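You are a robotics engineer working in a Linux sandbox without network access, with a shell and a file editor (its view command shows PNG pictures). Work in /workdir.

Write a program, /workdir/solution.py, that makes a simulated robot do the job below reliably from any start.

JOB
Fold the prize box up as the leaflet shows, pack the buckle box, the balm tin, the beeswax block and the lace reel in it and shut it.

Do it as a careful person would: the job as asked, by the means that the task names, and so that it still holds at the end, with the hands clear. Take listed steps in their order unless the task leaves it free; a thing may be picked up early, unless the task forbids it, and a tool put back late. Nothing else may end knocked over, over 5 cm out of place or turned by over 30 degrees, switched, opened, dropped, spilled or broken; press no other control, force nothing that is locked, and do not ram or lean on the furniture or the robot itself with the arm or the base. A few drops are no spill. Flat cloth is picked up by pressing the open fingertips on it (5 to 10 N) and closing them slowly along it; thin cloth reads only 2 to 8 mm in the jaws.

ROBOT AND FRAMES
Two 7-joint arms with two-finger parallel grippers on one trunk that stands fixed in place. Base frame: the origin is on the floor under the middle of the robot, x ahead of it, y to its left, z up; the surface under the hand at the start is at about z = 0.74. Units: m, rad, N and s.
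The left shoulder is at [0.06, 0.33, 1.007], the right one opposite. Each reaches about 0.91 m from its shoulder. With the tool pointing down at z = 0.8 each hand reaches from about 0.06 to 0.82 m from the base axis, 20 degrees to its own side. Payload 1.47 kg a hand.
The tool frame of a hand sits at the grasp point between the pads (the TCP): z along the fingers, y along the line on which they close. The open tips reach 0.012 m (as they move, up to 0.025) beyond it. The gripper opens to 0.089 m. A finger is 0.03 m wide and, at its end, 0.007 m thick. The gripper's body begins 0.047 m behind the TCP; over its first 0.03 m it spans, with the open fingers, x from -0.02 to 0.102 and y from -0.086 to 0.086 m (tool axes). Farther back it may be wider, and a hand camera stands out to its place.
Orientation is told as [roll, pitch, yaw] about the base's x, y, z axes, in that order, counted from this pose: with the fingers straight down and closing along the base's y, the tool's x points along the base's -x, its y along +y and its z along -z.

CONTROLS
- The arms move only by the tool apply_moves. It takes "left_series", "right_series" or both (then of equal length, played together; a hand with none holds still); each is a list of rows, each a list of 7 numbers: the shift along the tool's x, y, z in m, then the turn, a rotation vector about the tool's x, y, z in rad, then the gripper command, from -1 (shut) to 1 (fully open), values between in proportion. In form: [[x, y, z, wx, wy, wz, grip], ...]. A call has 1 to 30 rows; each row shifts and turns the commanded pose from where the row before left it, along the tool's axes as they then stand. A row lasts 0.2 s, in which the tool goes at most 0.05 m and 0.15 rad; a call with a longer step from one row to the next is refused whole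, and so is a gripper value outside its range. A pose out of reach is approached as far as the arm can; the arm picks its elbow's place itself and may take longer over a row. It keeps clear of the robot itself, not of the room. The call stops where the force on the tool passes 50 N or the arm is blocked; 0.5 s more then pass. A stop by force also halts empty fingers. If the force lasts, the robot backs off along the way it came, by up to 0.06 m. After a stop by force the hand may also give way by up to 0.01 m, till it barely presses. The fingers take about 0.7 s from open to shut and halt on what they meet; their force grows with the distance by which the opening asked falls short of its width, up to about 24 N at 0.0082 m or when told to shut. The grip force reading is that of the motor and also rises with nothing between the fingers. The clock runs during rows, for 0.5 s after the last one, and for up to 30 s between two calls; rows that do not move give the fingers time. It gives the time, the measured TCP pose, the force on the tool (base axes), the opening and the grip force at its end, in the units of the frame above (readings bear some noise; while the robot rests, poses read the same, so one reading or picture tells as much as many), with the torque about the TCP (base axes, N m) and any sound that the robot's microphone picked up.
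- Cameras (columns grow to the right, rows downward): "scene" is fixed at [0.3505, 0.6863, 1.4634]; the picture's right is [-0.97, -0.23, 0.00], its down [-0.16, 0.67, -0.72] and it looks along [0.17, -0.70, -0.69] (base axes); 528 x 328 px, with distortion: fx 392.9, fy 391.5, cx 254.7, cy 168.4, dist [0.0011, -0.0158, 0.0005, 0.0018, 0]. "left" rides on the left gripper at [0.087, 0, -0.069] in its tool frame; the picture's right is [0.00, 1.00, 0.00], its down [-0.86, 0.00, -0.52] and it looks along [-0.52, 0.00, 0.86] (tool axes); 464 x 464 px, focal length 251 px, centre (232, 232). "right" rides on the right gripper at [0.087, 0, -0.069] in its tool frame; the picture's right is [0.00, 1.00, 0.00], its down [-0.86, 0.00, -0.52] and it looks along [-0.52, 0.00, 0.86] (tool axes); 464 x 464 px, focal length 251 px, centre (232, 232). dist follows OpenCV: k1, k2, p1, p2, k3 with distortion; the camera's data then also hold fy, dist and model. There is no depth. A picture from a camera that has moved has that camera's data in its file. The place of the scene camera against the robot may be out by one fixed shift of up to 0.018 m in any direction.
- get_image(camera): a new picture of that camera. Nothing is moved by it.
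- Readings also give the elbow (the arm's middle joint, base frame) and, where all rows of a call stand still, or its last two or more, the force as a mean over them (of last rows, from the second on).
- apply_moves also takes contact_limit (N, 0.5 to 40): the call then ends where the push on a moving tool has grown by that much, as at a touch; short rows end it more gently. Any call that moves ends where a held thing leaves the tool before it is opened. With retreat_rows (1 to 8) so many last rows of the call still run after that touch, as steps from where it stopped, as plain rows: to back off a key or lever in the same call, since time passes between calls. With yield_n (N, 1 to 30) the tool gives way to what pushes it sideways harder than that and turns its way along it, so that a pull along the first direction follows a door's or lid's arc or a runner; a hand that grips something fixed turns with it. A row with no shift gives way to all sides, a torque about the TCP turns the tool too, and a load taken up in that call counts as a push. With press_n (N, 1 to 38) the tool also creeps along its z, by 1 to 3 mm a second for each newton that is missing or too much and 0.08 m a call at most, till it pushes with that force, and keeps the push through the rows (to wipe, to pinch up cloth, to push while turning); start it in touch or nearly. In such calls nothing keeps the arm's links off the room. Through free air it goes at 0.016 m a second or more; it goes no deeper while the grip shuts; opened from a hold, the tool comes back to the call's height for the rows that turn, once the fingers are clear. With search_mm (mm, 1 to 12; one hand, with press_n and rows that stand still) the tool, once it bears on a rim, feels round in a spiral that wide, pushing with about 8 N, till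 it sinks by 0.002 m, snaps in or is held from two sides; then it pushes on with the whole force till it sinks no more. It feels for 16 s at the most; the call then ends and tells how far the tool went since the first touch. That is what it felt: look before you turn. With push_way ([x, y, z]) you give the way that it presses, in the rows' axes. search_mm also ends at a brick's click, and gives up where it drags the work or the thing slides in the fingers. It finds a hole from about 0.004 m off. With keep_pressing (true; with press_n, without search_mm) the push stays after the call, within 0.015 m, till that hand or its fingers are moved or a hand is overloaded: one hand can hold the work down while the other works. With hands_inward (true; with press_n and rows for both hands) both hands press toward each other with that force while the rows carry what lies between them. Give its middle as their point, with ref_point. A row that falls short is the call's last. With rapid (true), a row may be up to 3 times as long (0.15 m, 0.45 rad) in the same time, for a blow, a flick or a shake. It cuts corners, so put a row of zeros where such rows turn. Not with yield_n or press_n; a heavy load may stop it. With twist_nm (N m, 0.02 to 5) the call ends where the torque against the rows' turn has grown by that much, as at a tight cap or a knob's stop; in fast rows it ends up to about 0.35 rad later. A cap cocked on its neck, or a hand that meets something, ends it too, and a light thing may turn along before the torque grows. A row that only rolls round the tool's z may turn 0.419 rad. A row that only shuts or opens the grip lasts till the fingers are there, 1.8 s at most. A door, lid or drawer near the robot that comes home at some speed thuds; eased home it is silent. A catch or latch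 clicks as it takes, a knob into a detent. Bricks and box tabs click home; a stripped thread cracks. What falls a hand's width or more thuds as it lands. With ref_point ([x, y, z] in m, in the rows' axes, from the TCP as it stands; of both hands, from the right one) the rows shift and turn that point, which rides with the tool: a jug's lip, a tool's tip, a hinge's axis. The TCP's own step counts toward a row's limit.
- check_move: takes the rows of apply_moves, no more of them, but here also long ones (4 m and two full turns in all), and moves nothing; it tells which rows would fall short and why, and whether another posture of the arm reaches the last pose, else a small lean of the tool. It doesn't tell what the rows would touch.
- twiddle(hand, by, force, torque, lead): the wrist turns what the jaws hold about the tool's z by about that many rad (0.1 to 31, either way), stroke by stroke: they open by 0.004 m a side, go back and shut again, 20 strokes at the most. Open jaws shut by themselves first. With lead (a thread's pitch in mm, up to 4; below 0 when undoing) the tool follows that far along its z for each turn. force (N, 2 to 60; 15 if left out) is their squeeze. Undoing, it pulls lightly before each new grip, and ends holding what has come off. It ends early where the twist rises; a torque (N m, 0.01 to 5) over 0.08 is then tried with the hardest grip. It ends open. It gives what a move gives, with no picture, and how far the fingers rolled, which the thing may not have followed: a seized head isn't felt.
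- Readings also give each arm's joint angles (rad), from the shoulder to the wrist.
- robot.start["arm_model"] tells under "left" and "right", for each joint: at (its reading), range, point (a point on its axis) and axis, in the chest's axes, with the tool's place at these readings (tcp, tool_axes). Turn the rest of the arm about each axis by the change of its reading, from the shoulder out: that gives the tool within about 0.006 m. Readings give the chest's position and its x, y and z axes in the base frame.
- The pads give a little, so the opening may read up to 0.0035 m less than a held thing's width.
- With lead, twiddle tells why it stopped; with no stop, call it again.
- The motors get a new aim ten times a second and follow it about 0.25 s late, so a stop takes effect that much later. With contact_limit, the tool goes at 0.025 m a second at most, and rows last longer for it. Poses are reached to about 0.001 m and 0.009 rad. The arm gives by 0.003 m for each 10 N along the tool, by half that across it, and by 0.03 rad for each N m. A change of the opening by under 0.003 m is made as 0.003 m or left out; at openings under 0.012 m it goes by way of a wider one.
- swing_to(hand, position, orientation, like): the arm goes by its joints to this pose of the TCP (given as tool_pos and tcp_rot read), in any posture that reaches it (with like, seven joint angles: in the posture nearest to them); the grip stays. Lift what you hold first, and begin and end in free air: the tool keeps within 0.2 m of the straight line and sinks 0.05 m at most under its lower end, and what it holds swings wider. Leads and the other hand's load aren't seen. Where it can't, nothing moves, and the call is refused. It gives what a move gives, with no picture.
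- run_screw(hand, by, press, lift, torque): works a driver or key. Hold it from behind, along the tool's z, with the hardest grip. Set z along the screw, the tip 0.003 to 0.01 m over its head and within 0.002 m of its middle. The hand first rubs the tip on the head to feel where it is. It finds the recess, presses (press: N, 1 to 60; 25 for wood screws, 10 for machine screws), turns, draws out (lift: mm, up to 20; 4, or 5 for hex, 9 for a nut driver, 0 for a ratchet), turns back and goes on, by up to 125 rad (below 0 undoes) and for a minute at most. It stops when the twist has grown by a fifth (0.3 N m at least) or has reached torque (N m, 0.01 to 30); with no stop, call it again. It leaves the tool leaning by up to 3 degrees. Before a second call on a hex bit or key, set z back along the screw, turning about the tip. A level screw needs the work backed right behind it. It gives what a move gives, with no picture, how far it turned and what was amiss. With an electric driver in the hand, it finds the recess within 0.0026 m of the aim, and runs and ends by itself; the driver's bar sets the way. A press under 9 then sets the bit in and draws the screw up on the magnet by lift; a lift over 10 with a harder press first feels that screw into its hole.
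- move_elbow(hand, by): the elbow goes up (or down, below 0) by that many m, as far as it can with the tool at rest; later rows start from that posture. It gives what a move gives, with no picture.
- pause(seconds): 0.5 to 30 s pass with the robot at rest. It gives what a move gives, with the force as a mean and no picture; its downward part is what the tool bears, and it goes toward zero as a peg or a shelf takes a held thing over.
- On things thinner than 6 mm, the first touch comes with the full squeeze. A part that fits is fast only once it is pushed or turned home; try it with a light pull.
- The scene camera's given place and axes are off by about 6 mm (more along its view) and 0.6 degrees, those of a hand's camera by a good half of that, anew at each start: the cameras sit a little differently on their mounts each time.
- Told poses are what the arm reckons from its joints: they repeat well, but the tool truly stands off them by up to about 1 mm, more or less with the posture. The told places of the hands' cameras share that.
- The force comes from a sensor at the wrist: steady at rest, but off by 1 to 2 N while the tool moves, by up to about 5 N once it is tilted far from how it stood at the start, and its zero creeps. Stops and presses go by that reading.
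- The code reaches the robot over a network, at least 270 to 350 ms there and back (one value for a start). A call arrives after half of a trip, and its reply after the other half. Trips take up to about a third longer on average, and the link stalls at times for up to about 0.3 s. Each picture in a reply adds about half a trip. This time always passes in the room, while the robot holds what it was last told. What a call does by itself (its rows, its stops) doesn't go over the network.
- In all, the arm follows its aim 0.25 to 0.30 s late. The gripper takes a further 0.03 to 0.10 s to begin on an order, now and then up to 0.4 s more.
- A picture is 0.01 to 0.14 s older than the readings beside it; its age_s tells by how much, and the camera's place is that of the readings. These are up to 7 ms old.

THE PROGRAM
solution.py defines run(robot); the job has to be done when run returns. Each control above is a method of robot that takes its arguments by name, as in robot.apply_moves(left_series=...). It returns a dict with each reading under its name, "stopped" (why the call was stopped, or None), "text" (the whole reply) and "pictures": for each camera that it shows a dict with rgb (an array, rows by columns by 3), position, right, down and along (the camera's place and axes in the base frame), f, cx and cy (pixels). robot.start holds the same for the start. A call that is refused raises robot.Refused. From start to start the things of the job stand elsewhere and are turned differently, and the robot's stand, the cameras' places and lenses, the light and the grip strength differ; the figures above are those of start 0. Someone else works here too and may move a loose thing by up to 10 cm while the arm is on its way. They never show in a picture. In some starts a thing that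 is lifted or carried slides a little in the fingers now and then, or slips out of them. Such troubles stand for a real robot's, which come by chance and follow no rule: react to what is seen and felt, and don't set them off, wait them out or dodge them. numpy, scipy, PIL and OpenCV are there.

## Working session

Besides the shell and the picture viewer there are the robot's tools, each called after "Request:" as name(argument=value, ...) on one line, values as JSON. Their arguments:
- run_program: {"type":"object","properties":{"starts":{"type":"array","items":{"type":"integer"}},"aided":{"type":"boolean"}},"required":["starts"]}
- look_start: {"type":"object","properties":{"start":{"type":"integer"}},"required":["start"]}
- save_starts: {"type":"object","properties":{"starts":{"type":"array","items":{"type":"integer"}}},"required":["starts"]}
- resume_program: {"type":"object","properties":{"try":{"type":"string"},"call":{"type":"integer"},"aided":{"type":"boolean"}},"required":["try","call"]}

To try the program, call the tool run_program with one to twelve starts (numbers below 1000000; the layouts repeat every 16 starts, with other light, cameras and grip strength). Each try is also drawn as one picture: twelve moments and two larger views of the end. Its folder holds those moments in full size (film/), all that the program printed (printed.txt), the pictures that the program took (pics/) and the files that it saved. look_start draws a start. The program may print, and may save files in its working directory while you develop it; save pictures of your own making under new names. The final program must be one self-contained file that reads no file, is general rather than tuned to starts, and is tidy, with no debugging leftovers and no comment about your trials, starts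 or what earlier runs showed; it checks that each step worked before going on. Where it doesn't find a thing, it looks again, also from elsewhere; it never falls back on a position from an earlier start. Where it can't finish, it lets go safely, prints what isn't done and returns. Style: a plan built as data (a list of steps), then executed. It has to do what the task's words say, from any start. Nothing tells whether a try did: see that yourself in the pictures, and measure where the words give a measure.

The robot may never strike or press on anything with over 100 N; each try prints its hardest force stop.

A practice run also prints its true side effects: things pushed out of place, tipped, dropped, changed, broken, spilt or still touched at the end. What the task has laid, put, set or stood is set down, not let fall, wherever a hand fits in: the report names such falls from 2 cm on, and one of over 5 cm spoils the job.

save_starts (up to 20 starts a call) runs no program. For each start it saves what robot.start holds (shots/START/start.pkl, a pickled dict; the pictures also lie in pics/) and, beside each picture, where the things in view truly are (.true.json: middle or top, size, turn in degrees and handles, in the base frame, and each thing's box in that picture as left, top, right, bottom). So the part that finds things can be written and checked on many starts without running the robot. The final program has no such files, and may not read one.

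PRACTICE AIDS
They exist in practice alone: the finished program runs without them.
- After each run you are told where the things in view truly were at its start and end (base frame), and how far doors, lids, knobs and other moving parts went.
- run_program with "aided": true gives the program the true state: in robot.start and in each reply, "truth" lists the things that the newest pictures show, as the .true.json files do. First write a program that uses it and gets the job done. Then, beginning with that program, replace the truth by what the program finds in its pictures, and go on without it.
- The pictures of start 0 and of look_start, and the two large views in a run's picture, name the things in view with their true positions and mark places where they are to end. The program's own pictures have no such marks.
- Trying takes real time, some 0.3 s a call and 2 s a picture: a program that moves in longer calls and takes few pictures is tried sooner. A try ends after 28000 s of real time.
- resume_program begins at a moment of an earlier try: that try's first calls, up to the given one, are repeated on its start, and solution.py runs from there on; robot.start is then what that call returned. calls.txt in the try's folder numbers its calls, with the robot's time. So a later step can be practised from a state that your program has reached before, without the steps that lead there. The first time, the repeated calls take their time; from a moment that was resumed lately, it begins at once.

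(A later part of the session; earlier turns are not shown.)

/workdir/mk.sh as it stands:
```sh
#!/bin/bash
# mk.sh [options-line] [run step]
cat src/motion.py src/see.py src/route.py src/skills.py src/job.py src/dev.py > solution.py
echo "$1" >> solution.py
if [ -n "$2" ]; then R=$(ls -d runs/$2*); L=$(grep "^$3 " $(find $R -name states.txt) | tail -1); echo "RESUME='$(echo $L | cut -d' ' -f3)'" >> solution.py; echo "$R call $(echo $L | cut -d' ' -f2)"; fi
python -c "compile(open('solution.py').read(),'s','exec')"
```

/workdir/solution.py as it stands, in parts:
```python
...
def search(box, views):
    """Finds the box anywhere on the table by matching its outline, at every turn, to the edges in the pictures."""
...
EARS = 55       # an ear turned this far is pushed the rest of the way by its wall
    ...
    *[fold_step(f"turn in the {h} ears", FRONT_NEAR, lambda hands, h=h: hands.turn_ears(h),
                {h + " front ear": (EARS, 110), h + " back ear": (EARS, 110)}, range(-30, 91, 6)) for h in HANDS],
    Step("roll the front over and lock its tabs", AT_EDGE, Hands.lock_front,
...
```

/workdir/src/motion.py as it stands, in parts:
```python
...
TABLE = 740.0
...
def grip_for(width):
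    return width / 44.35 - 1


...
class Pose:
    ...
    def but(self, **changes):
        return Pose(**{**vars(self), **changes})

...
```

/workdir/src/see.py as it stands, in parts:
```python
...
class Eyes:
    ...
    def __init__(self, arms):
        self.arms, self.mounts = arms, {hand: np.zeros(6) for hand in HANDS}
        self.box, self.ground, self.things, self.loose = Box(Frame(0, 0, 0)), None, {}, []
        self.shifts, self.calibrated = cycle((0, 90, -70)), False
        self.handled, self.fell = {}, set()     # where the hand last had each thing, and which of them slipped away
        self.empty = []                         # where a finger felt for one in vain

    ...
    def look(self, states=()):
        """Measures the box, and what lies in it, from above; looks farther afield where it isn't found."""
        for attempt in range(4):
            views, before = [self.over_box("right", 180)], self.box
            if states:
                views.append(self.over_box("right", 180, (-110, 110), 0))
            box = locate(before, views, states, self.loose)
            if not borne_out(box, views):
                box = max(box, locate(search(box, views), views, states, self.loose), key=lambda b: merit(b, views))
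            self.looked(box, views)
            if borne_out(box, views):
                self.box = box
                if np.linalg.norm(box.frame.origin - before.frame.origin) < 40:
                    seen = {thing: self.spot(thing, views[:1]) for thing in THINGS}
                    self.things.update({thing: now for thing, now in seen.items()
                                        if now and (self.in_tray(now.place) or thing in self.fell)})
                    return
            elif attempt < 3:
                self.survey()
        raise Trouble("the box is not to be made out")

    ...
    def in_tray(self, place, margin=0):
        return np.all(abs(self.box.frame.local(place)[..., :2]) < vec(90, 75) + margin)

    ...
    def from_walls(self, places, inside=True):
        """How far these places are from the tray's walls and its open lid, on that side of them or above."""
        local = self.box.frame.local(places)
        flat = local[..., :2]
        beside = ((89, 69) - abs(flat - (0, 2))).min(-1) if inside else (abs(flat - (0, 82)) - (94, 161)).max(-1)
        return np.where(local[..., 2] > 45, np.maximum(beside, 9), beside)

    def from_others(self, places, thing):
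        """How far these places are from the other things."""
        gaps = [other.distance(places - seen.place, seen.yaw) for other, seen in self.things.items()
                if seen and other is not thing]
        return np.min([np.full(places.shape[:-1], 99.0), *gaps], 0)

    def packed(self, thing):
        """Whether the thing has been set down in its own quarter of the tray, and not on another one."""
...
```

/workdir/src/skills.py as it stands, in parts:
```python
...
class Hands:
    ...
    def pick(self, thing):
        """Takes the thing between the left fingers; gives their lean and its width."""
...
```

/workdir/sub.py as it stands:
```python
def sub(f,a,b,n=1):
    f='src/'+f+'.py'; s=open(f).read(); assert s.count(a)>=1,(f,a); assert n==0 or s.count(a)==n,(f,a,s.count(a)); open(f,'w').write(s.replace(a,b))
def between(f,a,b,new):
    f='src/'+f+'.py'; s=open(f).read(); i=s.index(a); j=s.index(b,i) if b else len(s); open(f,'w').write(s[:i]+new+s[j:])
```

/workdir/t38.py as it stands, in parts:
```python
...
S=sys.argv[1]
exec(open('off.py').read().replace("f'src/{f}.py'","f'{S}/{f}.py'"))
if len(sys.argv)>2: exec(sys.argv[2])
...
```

```bash
cd /workdir && sed -n 1,270p src/skills.py
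```

```text
ACROSS = {"left": 450, "right": 90}     # headings at which the jaws close along the box's x
ALONG = {"left": 540, "right": 0}       # and along its y, with the camera away from the other hand
FRONT, BACK = (0, -76.5), (0, 76.5)     # hinges of the base
GRIP = (0, -73.2)                       # middle of the rolled front


def skin(hinge, out, *panels, off=0.0):
    """Follows (length, fold) pairs from a hinge on the table; gives the point on the outer face and its normal."""
    point, angle = vec(*hinge[:2], 1.5), 0.0
    for length, fold in panels:
        angle += fold
        point = point + length * (cos(angle) * way(out) + sin(angle) * UP)
    normal = sin(angle) * way(out) - cos(angle) * UP
    return point + (1.5 + off) * normal, normal


def around(place, heading, lean, width, opening):
    """Fingers that far open round a thing of that width which lies at the place."""
    return Frame(*place[:2], 0).pose(UP * (place[2] - TABLE + 4 + SIDE * sin(lean)), heading, -lean * way(heading),
                                     grip_for(opening), by=(0, 0, tips_beyond(width)))


class Hands:
    """What the hands can do to the box and the things, wherever the eyes last saw them."""

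    def __init__(self, arms, eyes):
        self.arms, self.eyes, self.move = arms, eyes, arms.move
        self.bent, self.curled = {}, False

    @property
    def frame(self):
        return self.eyes.box.frame

    def angle(self, panel):
        return self.eyes.box.angles[panel]

    def expect(self, angles):
        """Tells the eyes how these panels should now stand, and that they may spring."""
        self.eyes.box = self.eyes.box.folded(angles)
        self.eyes.loose = list(dict.fromkeys(self.eyes.loose + list(angles)))

    def travel(self, hand, goal, z=None):
        return self.arms.travel(hand, goal, z or max(self.eyes.box.top + 25, 130))

    def press(self, poses, forces, **meanwhile):
        """Sets shut fingers down on the card and has them push with these forces."""
        arms = self.arms
        self.move({**meanwhile, **{hand: self.travel(hand, pose) + at(30, pose.moved(25 * UP)) + at(8, pose.moved(5 * UP))
                                   for hand, pose in poses.items()}})
        wanted = {hand: arms.force(hand)[2] + forces[hand] for hand in poses}
        deeper = {hand: 5 + forces[hand] / 5 for hand in poses}
        for _ in range(6):
            self.move({hand: at(4, arms.pose[hand].moved(-mm * UP)) for hand, mm in deeper.items()})
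            lack = {hand: wanted[hand] - arms.force(hand)[2] for hand in poses}
            if all(lack[hand] < 0.15 * forces[hand] for hand in poses):
                break
            deeper = {hand: np.clip(lack[hand] / (2.5 if lack[hand] > 0 else 7), -3, 6) for hand in poses}

    def hold(self, hand, spot, lean, heading, force, **meanwhile):
        self.press({hand: self.frame.touch((*spot, 3), UP, heading, lean)}, {hand: force}, **meanwhile)

    def drag(self, places):
        """Slides the open blank along under a finger tip of each hand, as far apart as they can reach."""
        places = places[abs(places[:, 2] - places[0, 2]) < 72]
        middle, stands = Frame(*places[len(places) // 2]), {}
        spots = {"left": [(-80, -66), (-30, -20), (-30, 30)], "right": [(76, 258), (60, 210), (50, 160)]}
        for hand in HANDS:
            for spot, lean in product(spots[hand], range(8, 26, 2)):
                heading = outward(hand, middle.point((*spot, 0))) - middle.yaw
                stands[hand] = (*spot, 3), UP, heading, -lean * way(heading)
                if stretch(hand, placed(places, [spot - WRIST * sin(lean) * way(heading)[:2]])).max() < 0:
                    break
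        self.press({hand: self.frame.touch(*stand) for hand, stand in stands.items()}, {"left": 6, "right": 16})
        sunk = {hand: self.arms.pose[hand].tip - self.frame.touch(*stand).tip for hand, stand in stands.items()}
        self.move({hand: at(1e3, *[Frame(*place).touch(*stand).moved(sunk[hand]) for place in paced(places)])
                   for hand, stand in stands.items()})
        self.eyes.box = Box(Frame(*places[-1]), self.eyes.box.angles)
        self.move({hand: at(4, self.arms.pose[hand].at_height(12)) for hand in HANDS})

    def pinch(self, hand, spot, heading, **meanwhile):
        """Takes the box by the standing wall at that spot."""
        pose = self.frame.pose((*spot, 18), heading, grip=grip_for(36))
        self.move({hand: self.travel(hand, pose) + at(20, pose), **meanwhile})
        self.move({hand: at(5, pose.but(grip=grip_for(18)), *[pose.but(grip=-1)] * 3)})
        if not 0.5 < self.arms.width(hand) < 14:
            raise Trouble("the wall is not between the fingers")

    def unpinch(self, hand):
        pose = self.arms.pose[hand].but(grip=grip_for(36))
        self.move({hand: at(5, pose, pose, pose) + at(25, pose.at_height(75))})

    def slide(self, places):
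        """Slides the box along by its front wall or its left side, or drags it while neither of them stands."""
        if self.angle("inner wall") == 90:
            spot, heading = GRIP, ALONG["left"]
        elif self.angle("left side") > 70:
            spot, heading = (-91.5, 0), ACROSS["left"]
        else:
            return self.drag(places)
        self.pinch("left", spot, heading, right=self.travel("right", Pose((330, -480, TABLE + 200), 45)))
        self.move({"left": at(1e3, *[Frame(*place).pose((*spot, 18.5), heading) for place in paced(places)])}, laden=True)
        self.eyes.box = Box(Frame(*places[-1]), self.eyes.box.angles)
        self.unpinch("left")

    def catch(self, hand, pad, edge, out, push, holder, lying):
        """Feels with the outer pad for the edge of a panel while the other hand holds the box.

        Gives how far out of its place the edge was felt, and how far beyond it the pad is now aimed."""
        arms, u, other = self.arms, way(out), OTHER[hand]
        start = pad(edge + 8 * u)
        self.hold(other, *holder, **{hand: self.travel(hand, start) + at(30, start.moved(25 * UP))})
        arms.tare(hand)
        width = (start.grip + 1) * 44.35
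        held, outwards = arms.pose[other].moved(arms.force(other) * (1, 1, 0) / 2.6), self.frame.axes @ u
        self.move({hand: at(8, start.moved(7 * UP)) + at(3, start), other: at(2, held)})
        edge, aim, felt = edge + UP * max(0, arms.force(hand)[2] - 4) / 3.3, -2.0, 0.0
        for tries in range(6 if lying else 2):
            self.move({hand: at(3, *[pad(edge + 8 * u)] * (tries == 0), pad(edge + aim * u)),
                       other: at(2, held.moved(0.25 * max(felt, 0) * outwards))})
            felt = arms.force(hand) @ outwards
            if felt > push * (0.9 - 0.05 * tries):
                bite = (arms.measured(hand).tip - arms.pose[hand].tip) @ outwards + (arms.width(hand) - width) / 2
                self.felt(aim + bite, bite)
                return aim + bite, bite
            aim -= np.clip(0.6 * (push - felt), 1, 5)
        if lying:
            raise Trouble("no edge was felt")
        return 0.0, 5.0

    def felt(self, *a):
        pass

    def fold(self, panel, hand, heading, hinge, length, push, holder, top, seconds):
        """Turns a lying panel up with the open fingers, then bends it over to `top` so that it stays standing."""
        frame, out, hinge = self.frame, PANELS[panel][2], vec(*hinge, 0)

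        def pad(p, width=50, lean=4.5):
            return frame.pad(p, heading, out, width, lean)

        def under(angle, r, width=50):
            return pad(skin(hinge, out, (r, angle))[0], width, np.interp(angle, [30, 72, 110], [4.5, 18, 24]))

        def arc(end):
            return at(5, *[under(a, length - np.interp(a, [50, 72], [bite, 4])) for a in np.linspace(5, end, 9)])

        if self.angle(panel) < 58:
            edge = hinge + length * way(out) - UP
            shift, bite = self.catch(hand, pad, edge, out, push, holder, self.angle(panel) < 10)
            hinge, edge, r = hinge + shift * way(out), edge + shift * way(out), length - 12
            for _ in range(3):      # a first lift by friction leaves the edge high enough to get under it
                self.move({hand: arc(50) + at(8, under(36, length + 5), pad(edge + 6 * way(out) + 6 * UP))
                           + at(3, pad(edge + 3 * way(out)), pad(edge - bite * way(out)))})
                self.move({hand: arc(72)})
                if np.linalg.norm(self.arms.force(hand)) > 1.6:
                    break
                bite += 1.5
            else:
                raise Trouble("the " + panel + " slips off the finger")
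            self.move({hand: at(5, under(78, r))})
            self.move({hand: at(8, *[under(a, r, np.interp(a, [80, 120], [50, 26])) for a in (85, 95, 105, 115)])
                       + at(10, under(100, r + 6, 26), under(85, length + 3, 26), under(80, length + 15, 26))})
            self.move({hand: at(10, self.arms.pose[hand].but(grip=-1))})
        else:
            beside = pad(hinge + (length + 8) * way(out)).but(grip=-1)
            self.hold(OTHER[hand], *holder, **{hand: self.travel(hand, beside)})
        self.crease(hand, heading, hinge, out, length - 10, top, seconds)

    def crease(self, hand, heading, hinge, out, r, top, seconds):
        """Bends a panel over with the shut fingers till their reading shows that it is at `top`, and keeps it there."""
        frame, angles = self.frame, np.arange(60, 180, 0.25)

        def behind(angle, off=0):
            return frame.touch(*skin(hinge, out, (r, angle), off=off), heading,
                               way(out) * np.interp(angle, [90, 160], [22, 8]))

        def reached():
            pose = self.arms.measured(hand)
            nose = frame.local(pose.tip + NOSE @ pose.axes.T) - hinge - 1.5 * UP
            return np.interp(-1.2, [min(nose @ (sin(a) * way(out) - cos(a) * UP)) for a in angles], angles)

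        aim = top + 4
        self.move({hand: self.travel(hand, behind(38, 6), 62) + at(20, behind(38, 6))})
        self.move({hand: at(10, *map(behind, np.linspace(50, top - 12, 8))) + at(3, behind(aim))})
        for _ in range(5):
            self.arms.pause(2)
            short = top - reached()
            self.felt(aim, top - short)
            if short < 1.5:
                break
            aim += min(4, 0.7 * short)
            self.move({hand: at(2, behind(aim))})
        self.arms.pause(seconds)
        self.move({hand: at(12, *map(behind, np.linspace(top, 64, 8)[1:])) + at(20, behind(55, 6), behind(55, 6).at_height(75))})

    def further(self, panel, goal, first):
        """How far to bend a panel for it to rest at the goal: `first` at first, then more by what is lacking."""
        before = self.bent.get(panel)
        top = before + 1.2 * (goal - self.angle(panel)) if before and self.angle(panel) > 55 else before or first
        self.bent[panel] = min(top, 172)
        return self.bent[panel]

    def raise_side(self, hand):
        s, panel = SIGN[hand], hand + " side"
        self.fold(panel, hand, ACROSS[hand], (91.5 * s, 0), 49, 17, ((-20 * s, 0), (-22 * s, 0, 0), ALONG[OTHER[hand]], 34),
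                  self.further(panel, 91, 152), 6)
        self.expect({panel: 91, hand + " front ear": -20, hand + " back ear": -20})

    def turn_ears(self, hand):
        """Sweeps both ears of a side round, from outside, with the shut fingers upright."""
        s, frame = SIGN[hand], self.frame

        def behind(end, angle, off=0):
            along, normal = vec(-s * sin(angle), end * cos(angle), 0), vec(s * cos(angle), end * sin(angle), 0)
            p = 36 * along + np.clip(3 * normal, -1, 1) * (SIDE, 13, 0)
            p += normal * (abs(normal) @ (SIDE, 13, 0) + 1.5 + off - p @ normal)
            return frame.pose(p + (92 * s, 73.2 * end, 14), ALONG[hand])

        ears = {end: hand + name for end, name in ((1, " back ear"), (-1, " front ear")) if self.angle(hand + name) < EARS}
        self.hold(OTHER[hand], (-30 * s, 0), (-18 * s, 0, 0), ALONG[OTHER[hand]], 12,
                  **{hand: self.travel(hand, behind(max(ears), -35, 14))})
        for end, ear in ears.items():
            self.move({hand: self.travel(hand, behind(end, -35, 14)) + at(25, behind(end, -35, 14))})
            self.move({hand: at(12, *[behind(end, a) for a in np.linspace(-35, 152, 14)])})
            self.arms.pause(3)
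            self.move({hand: at(20, *[behind(end, a) for a in (130, 110, 90, 70, 60)]) + at(30, behind(end, 60).at_height(75))})
            self.eyes.box = self.eyes.box.folded({ear: 83})

    def square(self):
        """Nudges both sides upright, since their ears drag on the card."""
        def beside(hand, angle, off=0):
            return self.frame.touch(*skin((91.5 * SIGN[hand], 0), OUT[hand], (40, angle), off=off), ALONG[hand],
                                    14 * way(OUT[hand]))

        self.move({h: self.travel(h, beside(h, 60, 8)) + at(25, beside(h, 60, 8)) for h in HANDS})
        self.move({h: at(6, beside(h, 75), *[beside(h, 90)] * 3) for h in HANDS})
        self.move({h: at(10, beside(h, 70, 4)) + at(25, beside(h, 70, 4).at_height(80)) for h in HANDS})

    def lift_front(self, holder):
        """Takes the front by its edge, which overhangs the table, stands it up and starts the fold at its top."""
        frame = self.frame

        def pad(p, width=56):
            return frame.pad(p, 180, 270, width, 13)

        shift, _ = self.catch("right", pad, vec(0, -178, -3), 270, 9, holder, self.angle("front wall") < 6)
        hinge = (0, -76 - shift)

        def outer(wall, top, inner, r):
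            return skin(hinge, 270, (49, wall), (6.7, top), (r, inner))[0]

        self.move({"right": at(6, *[pad(outer(wall, bend, bend, 46) - 3 * vec(0, -cos(wall), 1 + sin(wall)))
                                    for wall, bend in ((3, 3), (8, 7), (14, 10), (25, 11), (40, 11), (55, 11))])})
        self.move({"right": at(8, pad(outer(68, 6, 5, 36)), pad(outer(82, 6, 5, 36), 50))})
        self.move({"right": at(6, *[pad(outer(*k, 36), 40) for k in ((90, 8, 7), (92, 20, 10), (92, 35, 9), (92, 50, 8))])})
        self.arms.pause(1)
        if np.linalg.norm(self.arms.force("right")) < 2:
            raise Trouble("the front slips off the finger")
        self.move({"right": at(12, *[pad(outer(*k), 40) for k in ((80, 35, 3, 38), (60, 25, 2, 42), (52, 22, 2, 60))])})
        self.move({"right": at(10, self.arms.pose["right"].but(grip=-1))})
        self.expect({"front wall": 52, "wall top": 25})
        return hinge

    def lock_front(self):
        """Rolls the front over the ears and down inside, and pushes it home till its tabs click into the base."""
        arms, frame, back = self.arms, self.frame, self.frame.axes[:, 1]
        holder, hinge, pushes = ((22, 48), 27 * way(135), 495, 34), FRONT, [0]
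        roll = [(46, 15, 0, 35, 6), (65, 28, 3), (85, 36, 6), (90, 50, 8), (90, 80, 10), (90, 90, 35)]
        curled = self.curled or self.angle("wall top") > 45
```

```bash
cd /workdir && sed -n 270,520p src/skills.py
```

```text
        curled = self.curled or self.angle("wall top") > 45
        if curled:                      # the finger has to stay near the top till the ears hold the curl
            roll = [(20, 60, 35, 15, 6), (50, 60, 35, 15), (90, 80, 10, 5, 2), (90, 90, 20, 10), (90, 90, 35, 22), (90, 90, 45)]
        self.square()
        if self.angle("front wall") < 30 and not curled:
            hinge = self.lift_front(holder)
        else:
            self.hold("left", *holder)

        def on(wall, top, inner, r=35, off=0):
            lean = np.interp(wall + top + inner, [100, 180, 220], [16, 4, -2])
            return frame.touch(*skin((33, hinge[1]), 270, (49, wall), (6.7, top), (r, inner), off=off), 270, lean * way(270))

        def gap():
            return frame.local(arms.measured("right").tip)[1] - hinge[1]

        held = arms.pose["left"]
        self.move({"right": self.travel("right", on(*roll[0]), 125) + at(20, on(*roll[0]))})
        self.move({"right": at(5, *[on(*k) for k in roll[1:] + [(90, 90, 55, 42), (90, 90, 66, 44)]])})
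        with suppress(Trouble):         # the jolt with which the wall snaps through may end a call
            for i in range(16):
                pushes.append(arms.force("right") @ back)
                if pushes[-1] > 36 or gap() < 23 or "click" in arms.reply["text"]:
                    break
                rise = 0.7 * np.clip(TABLE + 5 + 0.45 * i - arms.measured("right").tip[2], -3, 3) - 0.3
                share = min(pushes[-1] / 2 + 1, 13) + arms.force("left") @ back         # the table bears the rest
                self.move({"right": at(3, arms.pose["right"].moved(-3 * back + rise * UP)),
                           "left": at(3, arms.pose["left"].moved(np.clip(share / 2, -3, 3) * back))})
        self.curled |= max(pushes) > 3
        if not arms.clicks and (gap() > 31 or max(pushes) < 3):
            raise Trouble("the inner wall does not go home")
        self.move({"right": at(2, arms.pose["right"].at_height(-3)), "left": at(1, arms.pose["left"])})
        self.move({"right": at(3, arms.measured("right").at_height(-1).moved(-4 * back)), "left": at(1, held)})
        seat = frame.touch((-68, frame.local(arms.measured("right").tip)[1] - 19.5, 53), UP, ALONG["left"], (-28, 0, 0))
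        self.move({"left": self.travel("left", seat.moved(100 * back), 85) + at(30, seat.at_height(85), seat.moved(14 * UP))
                   + at(4, seat.moved(-3 * UP))})
        for _ in range(6):
            if arms.force("left")[2] < 28:
                self.move({"left": at(3, arms.pose["left"].moved(-3 * UP))})
        self.move({"left": at(8, seat.at_height(85)), "right": at(2, arms.measured("right").moved(8 * back + 3 * UP))})
        self.eyes.box, self.eyes.loose = self.eyes.box.folded(LOCKED), []

    def behind_lid(self, wall, lid, off=0, r=120):
        """Shut fingers against the outside of the lid: a wedge under its end while it is low, else on its face."""
        lean = (0, np.interp(wall + lid, [50, 100, 170], [38, 25, 12]), 0)
        if wall + lid < 52:
            return self.frame.pose(skin(BACK, 90, (49.5, wall), (144.5, lid))[0] + (0, off, 0), 180, lean,
                                   by=(0, -13, -23))
        return self.frame.touch(*skin(BACK, 90, (49.5, wall), (r, lid), off=off), 180, lean)

    def raise_back(self):
        """Stands the tray on its back wall, which bends that upright, and sets it down again."""
        def tipped(angle):
            point, _ = skin(BACK, 270, (149.7, angle), off=-18.5)
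            return self.frame.pose(point - min(2, angle / 5) * UP, 180, (0, angle, 0))

        self.pinch("right", GRIP, 180, left=self.travel("left", self.eyes.aside("left")))
        self.move({"right": at(15, *map(tipped, (5, 10, 20, 30, 45, 60, 75, 90)))}, laden=True)
        self.arms.pause(2)
        self.move({"right": at(25, *map(tipped, (75, 60, 45, 30, 20, 10))) + at(8, tipped(4), tipped(0))}, laden=True)
        self.expect({"back wall": 34})
        self.unpinch("right")

    def lay_back(self):
        """Presses the lid down again, so that its wings and flap can be folded on the table."""
        def inside(wall, off=0):
            point, normal = skin(BACK, 90, (159.5, wall), off=-3 - off)
            return self.frame.touch(point, -normal, 180, (0, -10, 0))

        self.pinch("left", GRIP, ALONG["left"], right=self.travel("right", inside(60, 5), 235))
        self.move({"right": at(25, inside(60, 5)) + at(15, *map(inside, (50, 40, 30, 20, 10, 4))) + at(3, inside(0, -1))})
        self.arms.pause(8)
        self.move({"right": at(20, inside(0, 140))})
        self.expect({"back wall": 6})
        self.unpinch("left")

    def raise_wing(self, hand):
        s, panel = SIGN[hand], hand + " wing"
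        self.fold(panel, hand, ACROSS[hand], (87 * s, 212), 39, 17, ((-20 * s, 205), (-22 * s, 0, 0), ALONG[OTHER[hand]], 34),
                  self.further(panel, 94, 155), 6)
        self.expect({panel: 93})

    def raise_flap(self):
        self.fold("flap", "right", 180, (0, 269), 40, 17, ((0, 190), (0, -24, 0), ALONG["left"], 34),
                  self.further("flap", 70, 125), 2)
        self.expect({"flap": 70})

    def finger_room(self, thing, places, heading, opening):
        """The room that is left round the fingers when they stand that far open at these places."""
        fingers = places[..., None, :] + [side * (opening / 2 + 5) * way(heading + 90) + along * way(heading)
                                          for side in (-1, 1) for along in (-10, 0, 10)]
        room = np.minimum(self.eyes.from_walls(fingers, self.eyes.in_tray(places)), self.eyes.from_others(fingers, thing))
        if places[..., 2].max() < TABLE + 2:        # it lies on the bare table, maybe beside the board
            room = np.minimum(room, np.maximum(self.eyes.ground.room(fingers[..., :2]), 0) + 3)
        return room.min(-1) - 6

    def grasp(self, thing, seen):
        """The best way to take the thing: the hand's heading and lean, the width that it grips and its opening."""
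        out, ways = outward("left", seen.place), []
        for angle, lean, spare in product(range(0, 360, 15 if thing.round else 90), range(0, 28, 2), (24, 16, 8)):
            heading, across = wrap(seen.yaw + 90 + angle, out), not thing.round and angle % 180 > 0
            width, wrist = thing.size[int(across)], seen.place - WRIST * sin(lean) * way(heading)
            opening = min(88, width + spare)
            if abs(heading - 360) < 115 and abs(heading - out) < 150 and stretch("left", wrist[None, :2]) < 0:
                cramped = max(0, 3 - self.finger_room(thing, seen.place, heading, opening))
                ways.append((lean + 12 * across + 5 * cramped - 0.5 * spare + 0.02 * abs(heading - 400),
                             heading, lean, width, opening))
        if not ways:
            raise Trouble("the " + thing.name + " is out of reach")
        return min(ways)[1:]

    def nudge(self, thing, heading, lean):
        """Presses lightly on a thing that leans, stands on edge or is hemmed in, and draws it to where there is room."""
        eyes, seen = self.eyes, self.eyes.things[thing]
        if seen.miss > ODD:
            shifts = np.array([36 * way(seen.yaw + angle) for angle in (90, -90)])
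        else:
            shifts = np.array([far * way(angle) for angle in range(0, 360, 15) for far in (18, 27, 36)])
        ends = seen.place + shifts
        room = np.minimum(eyes.from_walls(ends, eyes.in_tray(seen.place, 10)), eyes.from_others(ends, thing))
        pose = Pose(seen.place + 16 * UP, heading, -lean * way(heading))
        self.move({"left": self.travel("left", pose, 100) + at(15, pose.at_height(82))})
        if self.move({"left": at(4, pose)}, contact_limit=2):
            eyes.empty.append(seen.place)
            return
        top = self.arms.pose["left"].moved(-3 * UP)
        end = top.moved(shifts[room.argmax()] - 4 * UP * (top.tip[2] > seen.place[2] + 26))
        self.move({"left": at(2, top) + at(3, end) + at(20, end.at_height(90))})
        eyes.handled[thing] = end.at_height(0).tip

    def pick(self, thing):
        """Takes the thing between the left fingers; gives their lean and its width."""
        arms, eyes = self.arms, self.eyes
        for height in (80, 150, 150):
            above, seen = eyes.seek(thing), None
            heading, lean, width, _ = self.grasp(thing, eyes.things[thing])
            if eyes.things[thing].miss > ODD:
                break
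            aslant = around(eyes.things[thing].place, arms.pose["left"].heading, lean, width, 88)
            self.move({"left": self.travel("left", aslant, height)})
            seen = eyes.pinpoint(thing, (above, eyes.view("left")))
            self.felt(*(seen.miss, seen.place[2] - TABLE, *self.grasp(thing, seen)) if seen else (99,))
            if seen:
                heading, lean, width, opening = self.grasp(thing, seen)
                break
        if not seen or self.finger_room(thing, seen.place, heading, opening) < -4:
            self.nudge(thing, heading, lean)
            raise Trouble("the " + thing.name + " could not be taken as it lay")
        pose = around(seen.place, heading, lean, width, opening)
        self.move({"left": self.travel("left", pose, 80) + at(15, pose.moved(30 * UP))})
        if not self.move({"left": at(5, pose)}, contact_limit=6) and arms.pose["left"].tip[2] > pose.tip[2] + 10:
            raise Trouble("the fingers met something on their way down")
        now = thing.find(eyes.view("left"), lambda place: seen.place[2] - TABLE)
        self.felt(*(now.miss, *(now.place - seen.place) @ pose.axes) if now else (99,))
        if now and np.linalg.norm(now.place - seen.place) > 12:
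            raise Trouble("the " + thing.name + " has been moved")
        pose = arms.pose["left"].but(grip=grip_for(width - 10))
        self.move({"left": at(5, pose.but(grip=grip_for(width + 5)), pose, pose, pose)})
        eyes.handled[thing] = seen.place
        if eyes.in_tray(seen.place):
            eyes.things[thing] = None
        if abs(arms.width("left") - width) > 5:
            raise Trouble("the " + thing.name + " is not between the fingers")
        return lean, width

    def free_spot(self, thing, heading, opening):
        """The thing's spot in the tray, shifted a little if it or the fingers lack room there."""
        shifts = np.array(list(product(range(-8, 9), range(-8, 9), [0])))
        spots = self.frame.point(shifts + (*thing.spot, 3))
        body = spots[:, None] + thing.body(self.frame.yaw)
        room = np.min([self.eyes.from_walls(body).min(1) - 7, self.eyes.from_others(body, thing).min(1),
                       self.finger_room(thing, spots, heading, opening)], 0)
        return spots[(np.minimum(room, 4) - 0.1 * np.linalg.norm(shifts, axis=1)).argmax()]

    def pack(self, things):
        """Carries the unpacked thing with the clearest spot there, lowers it till it bears and lets it go."""
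        eyes = self.eyes
        thing = max(things, key=lambda t: (not eyes.packed(t), eyes.from_others(self.frame.point((*t.spot, 3)), t)))
        lean, width = self.pick(thing)
        heading = self.frame.yaw + (540 if width < thing.size[0] else 450 if lean else 630)
        pose = around(self.free_spot(thing, heading, width + 7), heading, lean, width, width - 10)
        try:
            self.move({"left": self.travel("left", pose, 80) + at(15, pose.moved(30 * UP))}, laden=True)
            for _ in range(2):
                if self.arms.measured("left").tip[2] > pose.tip[2] + 5:
                    self.move({"left": at(4, pose.moved(-8 * UP))}, laden=True, contact_limit=3)
        except Trouble:
            eyes.fell.add(thing)
            raise
        finally:
            eyes.handled[thing] = place = self.arms.pose["left"].at_height(0).tip
            eyes.things[thing] = Sighting(ODD + 1, place, 0)
        eyes.fell.discard(thing)
        pose = self.arms.pose["left"].but(grip=grip_for(width + 7))
        self.move({"left": at(3, pose, pose, pose) + at(20, pose.at_height(90))})

    def shut(self):
        """The right hand brings the lid over; the left steadies the box and tucks the flap in behind the front wall."""
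        arms, frame = self.arms, self.frame

        def front(z, off=0, y=-78):
            return frame.touch((0, y - off, z), vec(0, -1, 0), 630, (0, -25, 0))

        def flap(lid, fold, r=31, off=0):
            return frame.touch(*skin(BACK, 90, (49.5, 90), (143, lid), (r, fold), off=off), 630, (0, -25, 0))

        def lid(wall, fold):
            return self.behind_lid(wall, fold, r=np.interp(fold, [10, 50], [120, 75]))

        first = self.behind_lid(min(30, self.angle("back wall") - 3), 2, 20)
        self.move({"right": self.travel("right", first, 215) + at(25, first),
                   "left": self.travel("left", front(40, 8), 90) + at(25, front(40, 8)) + at(4, front(40, 0.5))})
        self.move({"right": at(12, *[lid(*k) for k in ((32, 2), (45, 4), (60, 6), (75, 8), (88, 8), (91, 15), (92, 22),
                                                       (92, 30), (92, 38), (92, 46), (91, 54), (90, 62))])})
        ready = flap(62, 55, 31, 6)
        self.move({"left": at(12, front(40, 32), front(40, 32).at_height(ready.tip[2] - TABLE + 3), ready)})
        for tucks in (((62, 65), (62, 78)), ((62, 90), (63, 100)), ((66, 104, 29), (70, 104, 25))):
            self.move({"left": at(4, *[flap(*k) for k in tucks]), "right": at(3, lid(90, tucks[-1][0]))})
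        self.move({"right": at(2, lid(90, 78)), "left": at(3, front(67, 0, -64))})
        self.move({"left": at(6, front(67, 14), front(46, 14), front(46, 0.5))})
        self.move({"right": at(2, lid(90, 84), lid(90, 88), lid(90, 91.5))})
        arms.pause(6)
        self.move({"right": at(4, arms.pose["right"].moved(20 * UP)), "left": at(6, front(46, 15))})
        self.eyes.box = self.eyes.box.folded({"front wall": 90, "wall top": 90})
        self.expect({"back wall": 88, "lid": 91})

    def let_go(self):
        """Opens the fingers a little where they hold something, and draws both hands back along their tools."""
        arms = self.arms
        if arms.width("left") > 25 and arms.pose["left"].grip < grip_for(arms.width("left") - 4):
            self.move({"left": at(5, arms.pose["left"].at_height(0))}, laden=True, contact_limit=3)
        poses = {hand: arms.measured(hand) for hand in HANDS}
        for hand, pose in poses.items():
            if pose.grip < grip_for(arms.width(hand) - 1):
                poses[hand] = pose.but(grip=min(1.0, grip_for(arms.width(hand) + 16)))
        self.move({hand: at(3, pose, pose, pose) + at(10, pose.moved(-pose.axes[:, 2] * max(0, TABLE + 90 - pose.tip[2])))
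                   for hand, pose in poses.items()})

    def withdraw(self):
        """Lets go and takes the hands to their own sides, one at a time, as far as each can."""
        with suppress(Trouble, self.arms.robot.Refused):
            self.let_go()
        for hand in ("left", "right", "left"):
            goal = self.eyes.aside(hand).but(grip=self.arms.pose[hand].grip)
            with suppress(Trouble, self.arms.robot.Refused):
                self.move({hand: self.travel(hand, goal)}, contact_limit=15)
            with suppress(self.arms.robot.Refused):
                self.arms.unwind(hand, goal)
```

```bash
cd /workdir && cp -r src old/src_072pre && cat > ed.py <<'EOF'
from sub import *
sub('see','''                    self.things.update({thing: now for thing, now in seen.items()
                                        if now and (self.in_tray(now.place) or thing in self.fell)})
''','''                    astray = [thing for thing in self.handled if not self.packed(thing)]
                    self.things.update({thing: now for thing, now in seen.items()
                                        if now and (self.in_tray(now.place) or thing in astray)})
''')
sub('see','''        self.handled, self.fell = {}, set()     # where the hand last had each thing, and which of them slipped away
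''','''        self.handled, self.fell = {}, set()     # where the hand last had each thing, and which have just slipped away
''')
sub('skills','''        room = np.minimum(self.eyes.from_walls(fingers, self.eyes.in_tray(places)), self.eyes.from_others(fingers, thing))
''','''        room = np.minimum(self.eyes.from_walls(fingers, self.eyes.in_tray(places)) - 2, self.eyes.from_others(fingers, thing))
''')
sub('skills','''        room = np.minimum(eyes.from_walls(ends, eyes.in_tray(seen.place, 10)), eyes.from_others(ends, thing))
''','''        walls = eyes.from_walls(ends, eyes.in_tray(seen.place, 10))
        room = np.minimum(walls, eyes.from_others(ends, thing) + 25 * (seen.place[2] > TABLE + 16)) + 0.1 * walls
''')
sub('skills','''        lean, width = self.pick(thing)
        heading''','''        eyes.fell.discard(thing)
        lean, width = self.pick(thing)
        heading''')
sub('skills','''        eyes.fell.discard(thing)
        pose = self.arms.pose["left"].but(grip=grip_for(width + 7))''','''        pose = self.arms.pose["left"].but(grip=grip_for(width + 7))''')
EOF
python ed.py && ls runs | tail -8 && ls runs/$(ls runs | tail -1) && cat t50.py
```

```text
071_start104
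071_start105
071_start106
071_start107
071_start108
071_start109
071_start110
071_start86
calls.txt
film
film.png
moves.txt
pics
pics.pkl
poses.pkl
printed.txt
solution.py
states.txt
exec(open('off.py').read())
# dry run of the pick logic on stored pictures
class G:
    def room(self,p): return np.full(np.shape(p)[:-1],10.)
for s,k in (('84',1),('87',1),('90',1),('95',1),('86',2)):
    A=load('070_start'+s); th=THINGS[k]; P=[p for p in A if p['step']=='pack the '+th.name]
    i=[j for j,p in enumerate(P[:-1]) if p['by'][1]=='seek' and P[j+1]['by'][1]=='pick'][-1]
    e=Eyes(None); e.ground=G(); e.box=P[i]['belief']; e.handled={t:e.box.frame.origin for t in THINGS}
    vs=[view(p) for p in P[i:i+2]]; e.things={t:e.spot(t,vs[:1]) for t in THINGS}
    t0=time.time(); seen=e.pinpoint(th,vs); dt=time.time()-t0
    h=Hands.__new__(Hands); h.eyes=e
    print(s,P[i]['T'][th.name]['centre'],seen,f'{dt:.1f}s')
    if seen: g=h.grasp(th,seen); print('   ',g,h.finger_room(th,seen.place,g[0],g[3]))
    print([ (not e.packed(t), e.from_others(e.box.frame.point((*t.spot, 3)), t)) for t in THINGS[:k+1]])
```

```bash
cd /workdir && cat > ed.py <<'EOF'
from sub import *
sub('job','''{h + " front ear": (EARS, 110), h + " back ear": (EARS, 110)}''','''{h + " front ear": (EARS, 180), h + " back ear": (EARS, 180)}''')
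EOF
python ed.py && cat > final.py <<'EOF'
# builds the clean solution.py from src (without the logging hooks)
import re,sys
s=''.join(open(f'src/{f}.py').read() for f in ('motion','see','route','skills','job'))
s,n=re.subn(r'\n    def (note|looked|felt)\(self[^\n]*\):\n        pass\n','',s); assert n==3,n
s,n=re.subn(r'(?m)^ +self\.(note|looked|felt)\([^\n]*\n','',s); print('hook calls',n)
assert not re.search(r'\b(note|looked)\b|\.felt',s)
out=sys.argv[1] if len(sys.argv)>1 else 'solution.py'
open(out,'w').write(s); compile(s,'s','exec')
print(len(s.splitlines()),'lines; longest',max(map(len,s.splitlines())))
EOF
python final.py /tmp/clean.py && awk 'length>120' /tmp/clean.py | wc -l && awk 'length>125 {print FILENAME": "FNR": "length}' /tmp/clean.py; python -m pyflakes /tmp/clean.py; python -m pycodestyle --max-line-length=130 /tmp/clean.py | head; bash mk.sh "" && python t50.py
```

```text
hook calls 8
1517 lines; longest 133
28
/tmp/clean.py: 458: 126
/tmp/clean.py: 906: 133
/tmp/clean.py: 907: 127
/tmp/clean.py: 1105: 129
/tmp/clean.py: 1137: 128
/tmp/clean.py: 1182: 128
/tmp/clean.py: 1258: 126
/tmp/clean.py: 1271: 126
84 [0.576, 0.028, 0.801] Sighting(miss=np.float64(3.221846569966985), place=array([574.9,  29.4, 794. ]), yaw=0.0) 0.2s
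    (np.float64(405.0), 0, np.float64(52.0), np.float64(76.0)) 1.0
[(True, np.float64(29.0403956576208)), (True, np.float64(31.039173276990592))]
87 [0.504, -0.117, 0.789] None 0.7s
[(True, np.float64(13.572480414301651)), (True, np.float64(33.8084950947502))]
90 [0.466, -0.203, 0.753] Sighting(miss=np.float64(4.4070601273477115), place=array([ 465.2, -202. ,  743. ]), yaw=0.0) 0.3s
    (np.float64(345.0), 0, np.float64(52.0), np.float64(76.0)) -9.407283582096
[(False, np.float64(28.39650738661689)), (True, np.float64(30.326170747895976))]
95 [0.399, -0.103, 0.753] Sighting(miss=np.float64(6.6035795206029615), place=array([ 398.5, -103.4,  743. ]), yaw=0.0) 0.9s
    (np.float64(450.0), 0, np.float64(52.0), np.float64(60.0)) -6.8785257548652226
[(False, np.float64(49.0586175386497)), (True, np.float64(32.7688223820321))]
86 [0.426, 0.027, 0.761] Sighting(miss=np.float64(6.198842051819154), place=array([427.8,  32.8, 764. ]), yaw=63.0) 0.4s
    (np.float64(333.0), 0, np.float64(60.0), np.float64(84.0)) 62.84287110181374
[(True, np.float64(99.0)), (True, np.float64(99.0)), (True, np.float64(99.0))]
python3.13: No module named pyflakes
python3.13: No module named pycodestyle
```

Request:
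run_program(starts=[100,111,112,113,114,115,117,118,119,120,121,122], aided=true)

```text
start 100: the program ran to its end; ended at 929 s after 378 calls; force stops 1, the hardest at 50 N; side effects: none; picture: runs/072_start100/film.png
truly, at the start (base frame, m): prize box middle [0.524, -0.051, 0.741], turned -161.0 degrees; buckle box middle [0.614, 0.404, 0.762], turned -39.0 degrees; prize box inside top [0.524, -0.052, 0.743], turned -161.0 degrees; balm tin middle [0.546, 0.318, 0.762], turned -39.0 degrees; beeswax block middle [0.624, 0.255, 0.761], turned -39.0 degrees; lace reel middle [0.693, 0.341, 0.762], turned -39.0 degrees; prize box front wall middle [0.491, 0.045, 0.741], turned to -0.0 degrees (shut 90.0, open 0.0); prize box right side middle [0.414, -0.088, 0.741], turned to 0.0 degrees (shut 90.0, open 0.0); small prize board middle [0.622, 0.333, 0.746], turned -39.0 degrees; prize box back wall middle [0.556, -0.146, 0.741], turned to -0.0 degrees (shut 90.0, open 0.0); prize box wall top middle [0.482, 0.072, 0.741], turned to -0.0 degrees (shut 90.0, open 0.0); prize box left side middle [0.634, -0.013, 0.741], turned to 0.0 degrees (shut 90.0, open 0.0); prize box right front ear middle [0.381, 0.009, 0.741], turned to -0.0 degrees (shut 90.0, open 0.0); prize box right back ear middle [0.447, -0.184, 0.741], turned to 0.0 degrees (shut 90.0, open 0.0); prize box inner wall middle [0.473, 0.097, 0.741], turned to -0.0 degrees (shut 90.0, open 0.0); prize box left front ear middle [0.6, 0.084, 0.741], turned to -0.0 degrees (shut 90.0, open 0.0)
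truly, at the end (base frame, m): lace reel middle [0.452, 0.023, 0.753], turned 5.0 degrees; prize box back wall middle [0.494, -0.082, 0.766], turned to 87.2 degrees (shut 90.0, open 0.0); prize box lid middle [0.494, -0.011, 0.794], turned to 89.8 degrees (shut 90.0, open 0.0); prize box left side middle [0.586, -0.005, 0.766], turned to 90.3 degrees (shut 90.0, open 0.0); small prize board middle [0.622, 0.333, 0.746], turned -39.0 degrees; prize box right lid wing middle [0.409, -0.006, 0.776], turned to 94.6 degrees (shut 90.0, open 0.0); prize box right side middle [0.403, -0.003, 0.766], turned to 89.3 degrees (shut 90.0, open 0.0); prize box wall top middle [0.495, 0.07, 0.791], turned to 89.9 degrees (shut 90.0, open 0.0); prize box front wall middle [0.495, 0.073, 0.766], turned to 89.4 degrees (shut 90.0, open 0.0)
truly, parts that move: prize box front wall turns from 90 (shut) to 0 (open) degrees: -0 at the start, -0 to 90.7 on the way, 89.4 at the end; prize box right side turns from 90 (shut) to 0 (open) degrees: 0 at the start, 0 to 152.6 on the way, 89.3 at the end; prize box back wall turns from 90 (shut) to 0 (open) degrees: -0 at the start, -0.3 to 90.5 on the way, 87.2 at the end; prize box wall top turns from 90 (shut) to 0 (open) degrees: -0 at the start, -0.5 to 98 on the way, 89.9 at the end; prize box left side turns from 90 (shut) to 0 (open) degrees: 0 at the start, 0 to 155.8 on the way, 90.3 at the end; prize box right front ear turns from 90 (shut) to 0 (open) degrees: -0 at the start, -51.9 to 138.9 on the way, 89.6 at the end; prize box right back ear turns from 90 (shut) to 0 (open) degrees: 0 at the start, -51.9 to 144.5 on the way, 89.4 at the end; prize box inner wall turns from 90 (shut) to 0 (open) degrees: -0 at the start, -0.9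 to 98.6 on the way, 89.3 at the end

start 111: the program ran to its end; ended at 951 s after 356 calls; force stops 0; side effects: none; picture: runs/072_start111/film.png
truly, at the start (base frame, m): prize box middle [0.459, -0.035, 0.741], turned -147.0 degrees; buckle box middle [0.631, 0.281, 0.762], turned -144.0 degrees; prize box inside top [0.46, -0.036, 0.743], turned -147.0 degrees; balm tin middle [0.566, 0.37, 0.762], turned -144.0 degrees; beeswax block middle [0.485, 0.311, 0.761], turned -144.0 degrees; lace reel middle [0.55, 0.222, 0.762], turned -144.0 degrees; small prize board middle [0.561, 0.292, 0.746], turned -144.0 degrees; prize box right side middle [0.362, -0.098, 0.741], turned to 0.0 degrees (shut 90.0, open 0.0); prize box right front ear middle [0.306, -0.012, 0.741], turned to -0.0 degrees (shut 90.0, open 0.0); prize box front wall middle [0.404, 0.05, 0.741], turned to -0.0 degrees (shut 90.0, open 0.0); prize box wall top middle [0.389, 0.074, 0.741], turned to -0.0 degrees (shut 90.0, open 0.0); prize box right back ear middle [0.417, -0.182, 0.741], turned to 0.0 degrees (shut 90.0, open 0.0); prize box back wall middle [0.515, -0.12, 0.741], turned to -0.0 degrees (shut 90.0, open 0.0); prize box inner wall middle [0.374, 0.097, 0.741], turned to -0.0 degrees (shut 90.0, open 0.0); prize box left side middle [0.557, 0.029, 0.741], turned to 0.0 degrees (shut 90.0, open 0.0); prize box left front ear middle [0.501, 0.114, 0.741], turned to -0.0 degrees (shut 90.0, open 0.0)
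truly, at the end (base frame, m): prize box middle [0.359, -0.065, 0.741], turned 180.0 degrees; lace reel middle [0.316, -0.041, 0.753], turned -99.0 degrees; prize box back wall middle [0.359, -0.143, 0.766], turned to 87.2 degrees (shut 90.0, open 0.0); prize box lid middle [0.359, -0.073, 0.794], turned to 90.0 degrees (shut 90.0, open 0.0); prize box left side middle [0.451, -0.065, 0.766], turned to 89.2 degrees (shut 90.0, open 0.0); prize box right lid wing middle [0.273, -0.069, 0.775], turned to 94.0 degrees (shut 90.0, open 0.0); prize box right side middle [0.267, -0.065, 0.766], turned to 89.4 degrees (shut 90.0, open 0.0); prize box wall top middle [0.359, 0.008, 0.791], turned to 86.8 degrees (shut 90.0, open 0.0); small prize board middle [0.561, 0.292, 0.746], turned -144.0 degrees; prize box front wall middle [0.359, 0.012, 0.766], turned to 89.4 degrees (shut 90.0, open 0.0); box leaflet middle [0.855, -0.133, 0.873], turned -76.0 degrees
truly, parts that move: prize box right side turns from 90 (shut) to 0 (open) degrees: 0 at the start, 0 to 154.4 on the way, 89.4 at the end; prize box right front ear turns from 90 (shut) to 0 (open) degrees: -0 at the start, -58 to 145.5 on the way, 89.6 at the end; prize box front wall turns from 90 (shut) to 0 (open) degrees: -0 at the start, -0 to 90.7 on the way, 89.4 at the end; prize box wall top turns from 90 (shut) to 0 (open) degrees: -0 at the start, -0.1 to 98 on the way, 86.8 at the end; prize box right back ear turns from 90 (shut) to 0 (open) degrees: 0 at the start, -58 to 146.2 on the way, 89.4 at the end; prize box back wall turns from 90 (shut) to 0 (open) degrees: -0 at the start, -0.2 to 90.5 on the way, 87.2 at the end; prize box inner wall turns from 90 (shut) to 0 (open) degrees: -0 at the start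, -0.6 to 108.2 on the way, 92.4 at the end; prize box left side turns from 90 (shut) to 0 (open) degrees: 0 at the start, 0 to 153.9 on the way, 89.2 at the end

start 112: the program ran to its end; ended at 922 s after 359 calls; force stops 1, the hardest at 50 N; side effects: none; picture: runs/072_start112/film.png
truly, at the start (base frame, m): prize box middle [0.533, -0.099, 0.741], turned -129.0 degrees; buckle box middle [0.447, 0.219, 0.762], turned 69.0 degrees; prize box inside top [0.534, -0.101, 0.743], turned -129.0 degrees; balm tin middle [0.55, 0.18, 0.762], turned 69.0 degrees; beeswax block middle [0.586, 0.273, 0.761], turned 69.0 degrees; lace reel middle [0.483, 0.313, 0.762], turned 69.0 degrees; small prize board middle [0.512, 0.248, 0.746], turned 69.0 degrees; prize box right front ear middle [0.38, -0.125, 0.741], turned to -0.0 degrees (shut 90.0, open 0.0); prize box wall top middle [0.433, -0.018, 0.741], turned to -0.0 degrees (shut 90.0, open 0.0); prize box inner wall middle [0.411, 0.0, 0.741], turned to -0.0 degrees (shut 90.0, open 0.0); prize box front wall middle [0.454, -0.035, 0.741], turned to -0.0 degrees (shut 90.0, open 0.0); prize box right side middle [0.459, -0.189, 0.741], turned to 0.0 degrees (shut 90.0, open 0.0); prize box left front ear middle [0.527, 0.055, 0.741], turned to -0.0 degrees (shut 90.0, open 0.0); prize box left side middle [0.606, -0.01, 0.741], turned to 0.0 degrees (shut 90.0, open 0.0); prize box right back ear middle [0.537, -0.253, 0.741], turned to 0.0 degrees (shut 90.0, open 0.0); prize box back wall middle [0.611, -0.164, 0.741], turned to -0.0 degrees (shut 90.0, open 0.0)
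truly, at the end (base frame, m): lace reel middle [0.362, -0.067, 0.753], turned 114.0 degrees; prize box back wall middle [0.404, -0.167, 0.766], turned to 87.2 degrees (shut 90.0, open 0.0); prize box lid middle [0.404, -0.096, 0.794], turned to 89.7 degrees (shut 90.0, open 0.0); prize box left side middle [0.496, -0.089, 0.766], turned to 89.2 degrees (shut 90.0, open 0.0); small prize board middle [0.512, 0.248, 0.746], turned 69.0 degrees; prize box right lid wing middle [0.318, -0.092, 0.776], turned to 93.4 degrees (shut 90.0, open 0.0); prize box right side middle [0.313, -0.088, 0.766], turned to 89.2 degrees (shut 90.0, open 0.0); prize box wall top middle [0.405, -0.015, 0.791], turned to 88.2 degrees (shut 90.0, open 0.0); prize box front wall middle [0.405, -0.012, 0.766], turned to 89.4 degrees (shut 90.0, open 0.0)
truly, parts that move: prize box right front ear turns from 90 (shut) to 0 (open) degrees: -0 at the start, -62 to 142.1 on the way, 89.6 at the end; prize box wall top turns from 90 (shut) to 0 (open) degrees: -0 at the start, -0.7 to 98.1 on the way, 88.2 at the end; prize box inner wall turns from 90 (shut) to 0 (open) degrees: -0 at the start, -1.2 to 104 on the way, 91 at the end; prize box front wall turns from 90 (shut) to 0 (open) degrees: -0 at the start, -0 to 90.7 on the way, 89.4 at the end; prize box right side turns from 90 (shut) to 0 (open) degrees: 0 at the start, 0 to 155.6 on the way, 89.2 at the end; prize box left front ear turns from 90 (shut) to 0 (open) degrees: -0 at the start, -59.9 to 145.2 on the way, 89.6 at the end; prize box left side turns from 90 (shut) to 0 (open) degrees: 0 at the start, 0 to 155 on the way, 89.2 at the end; prize box right back ear turns from 90 (shut) to 0 (open) degrees: 0 at the start,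 -62 to 142.4 on the way, 89.4 at the end
   ! lock_front 385.9 stopped in row 2 (left hand): the force on the tool passed its limit at 50 N (the readings are from after the stop); the commanded pose is now the measured one

start 113: the program ran to its end; ended at 1002 s after 397 calls; force stops 0; side effects: none; picture: runs/072_start113/film.png
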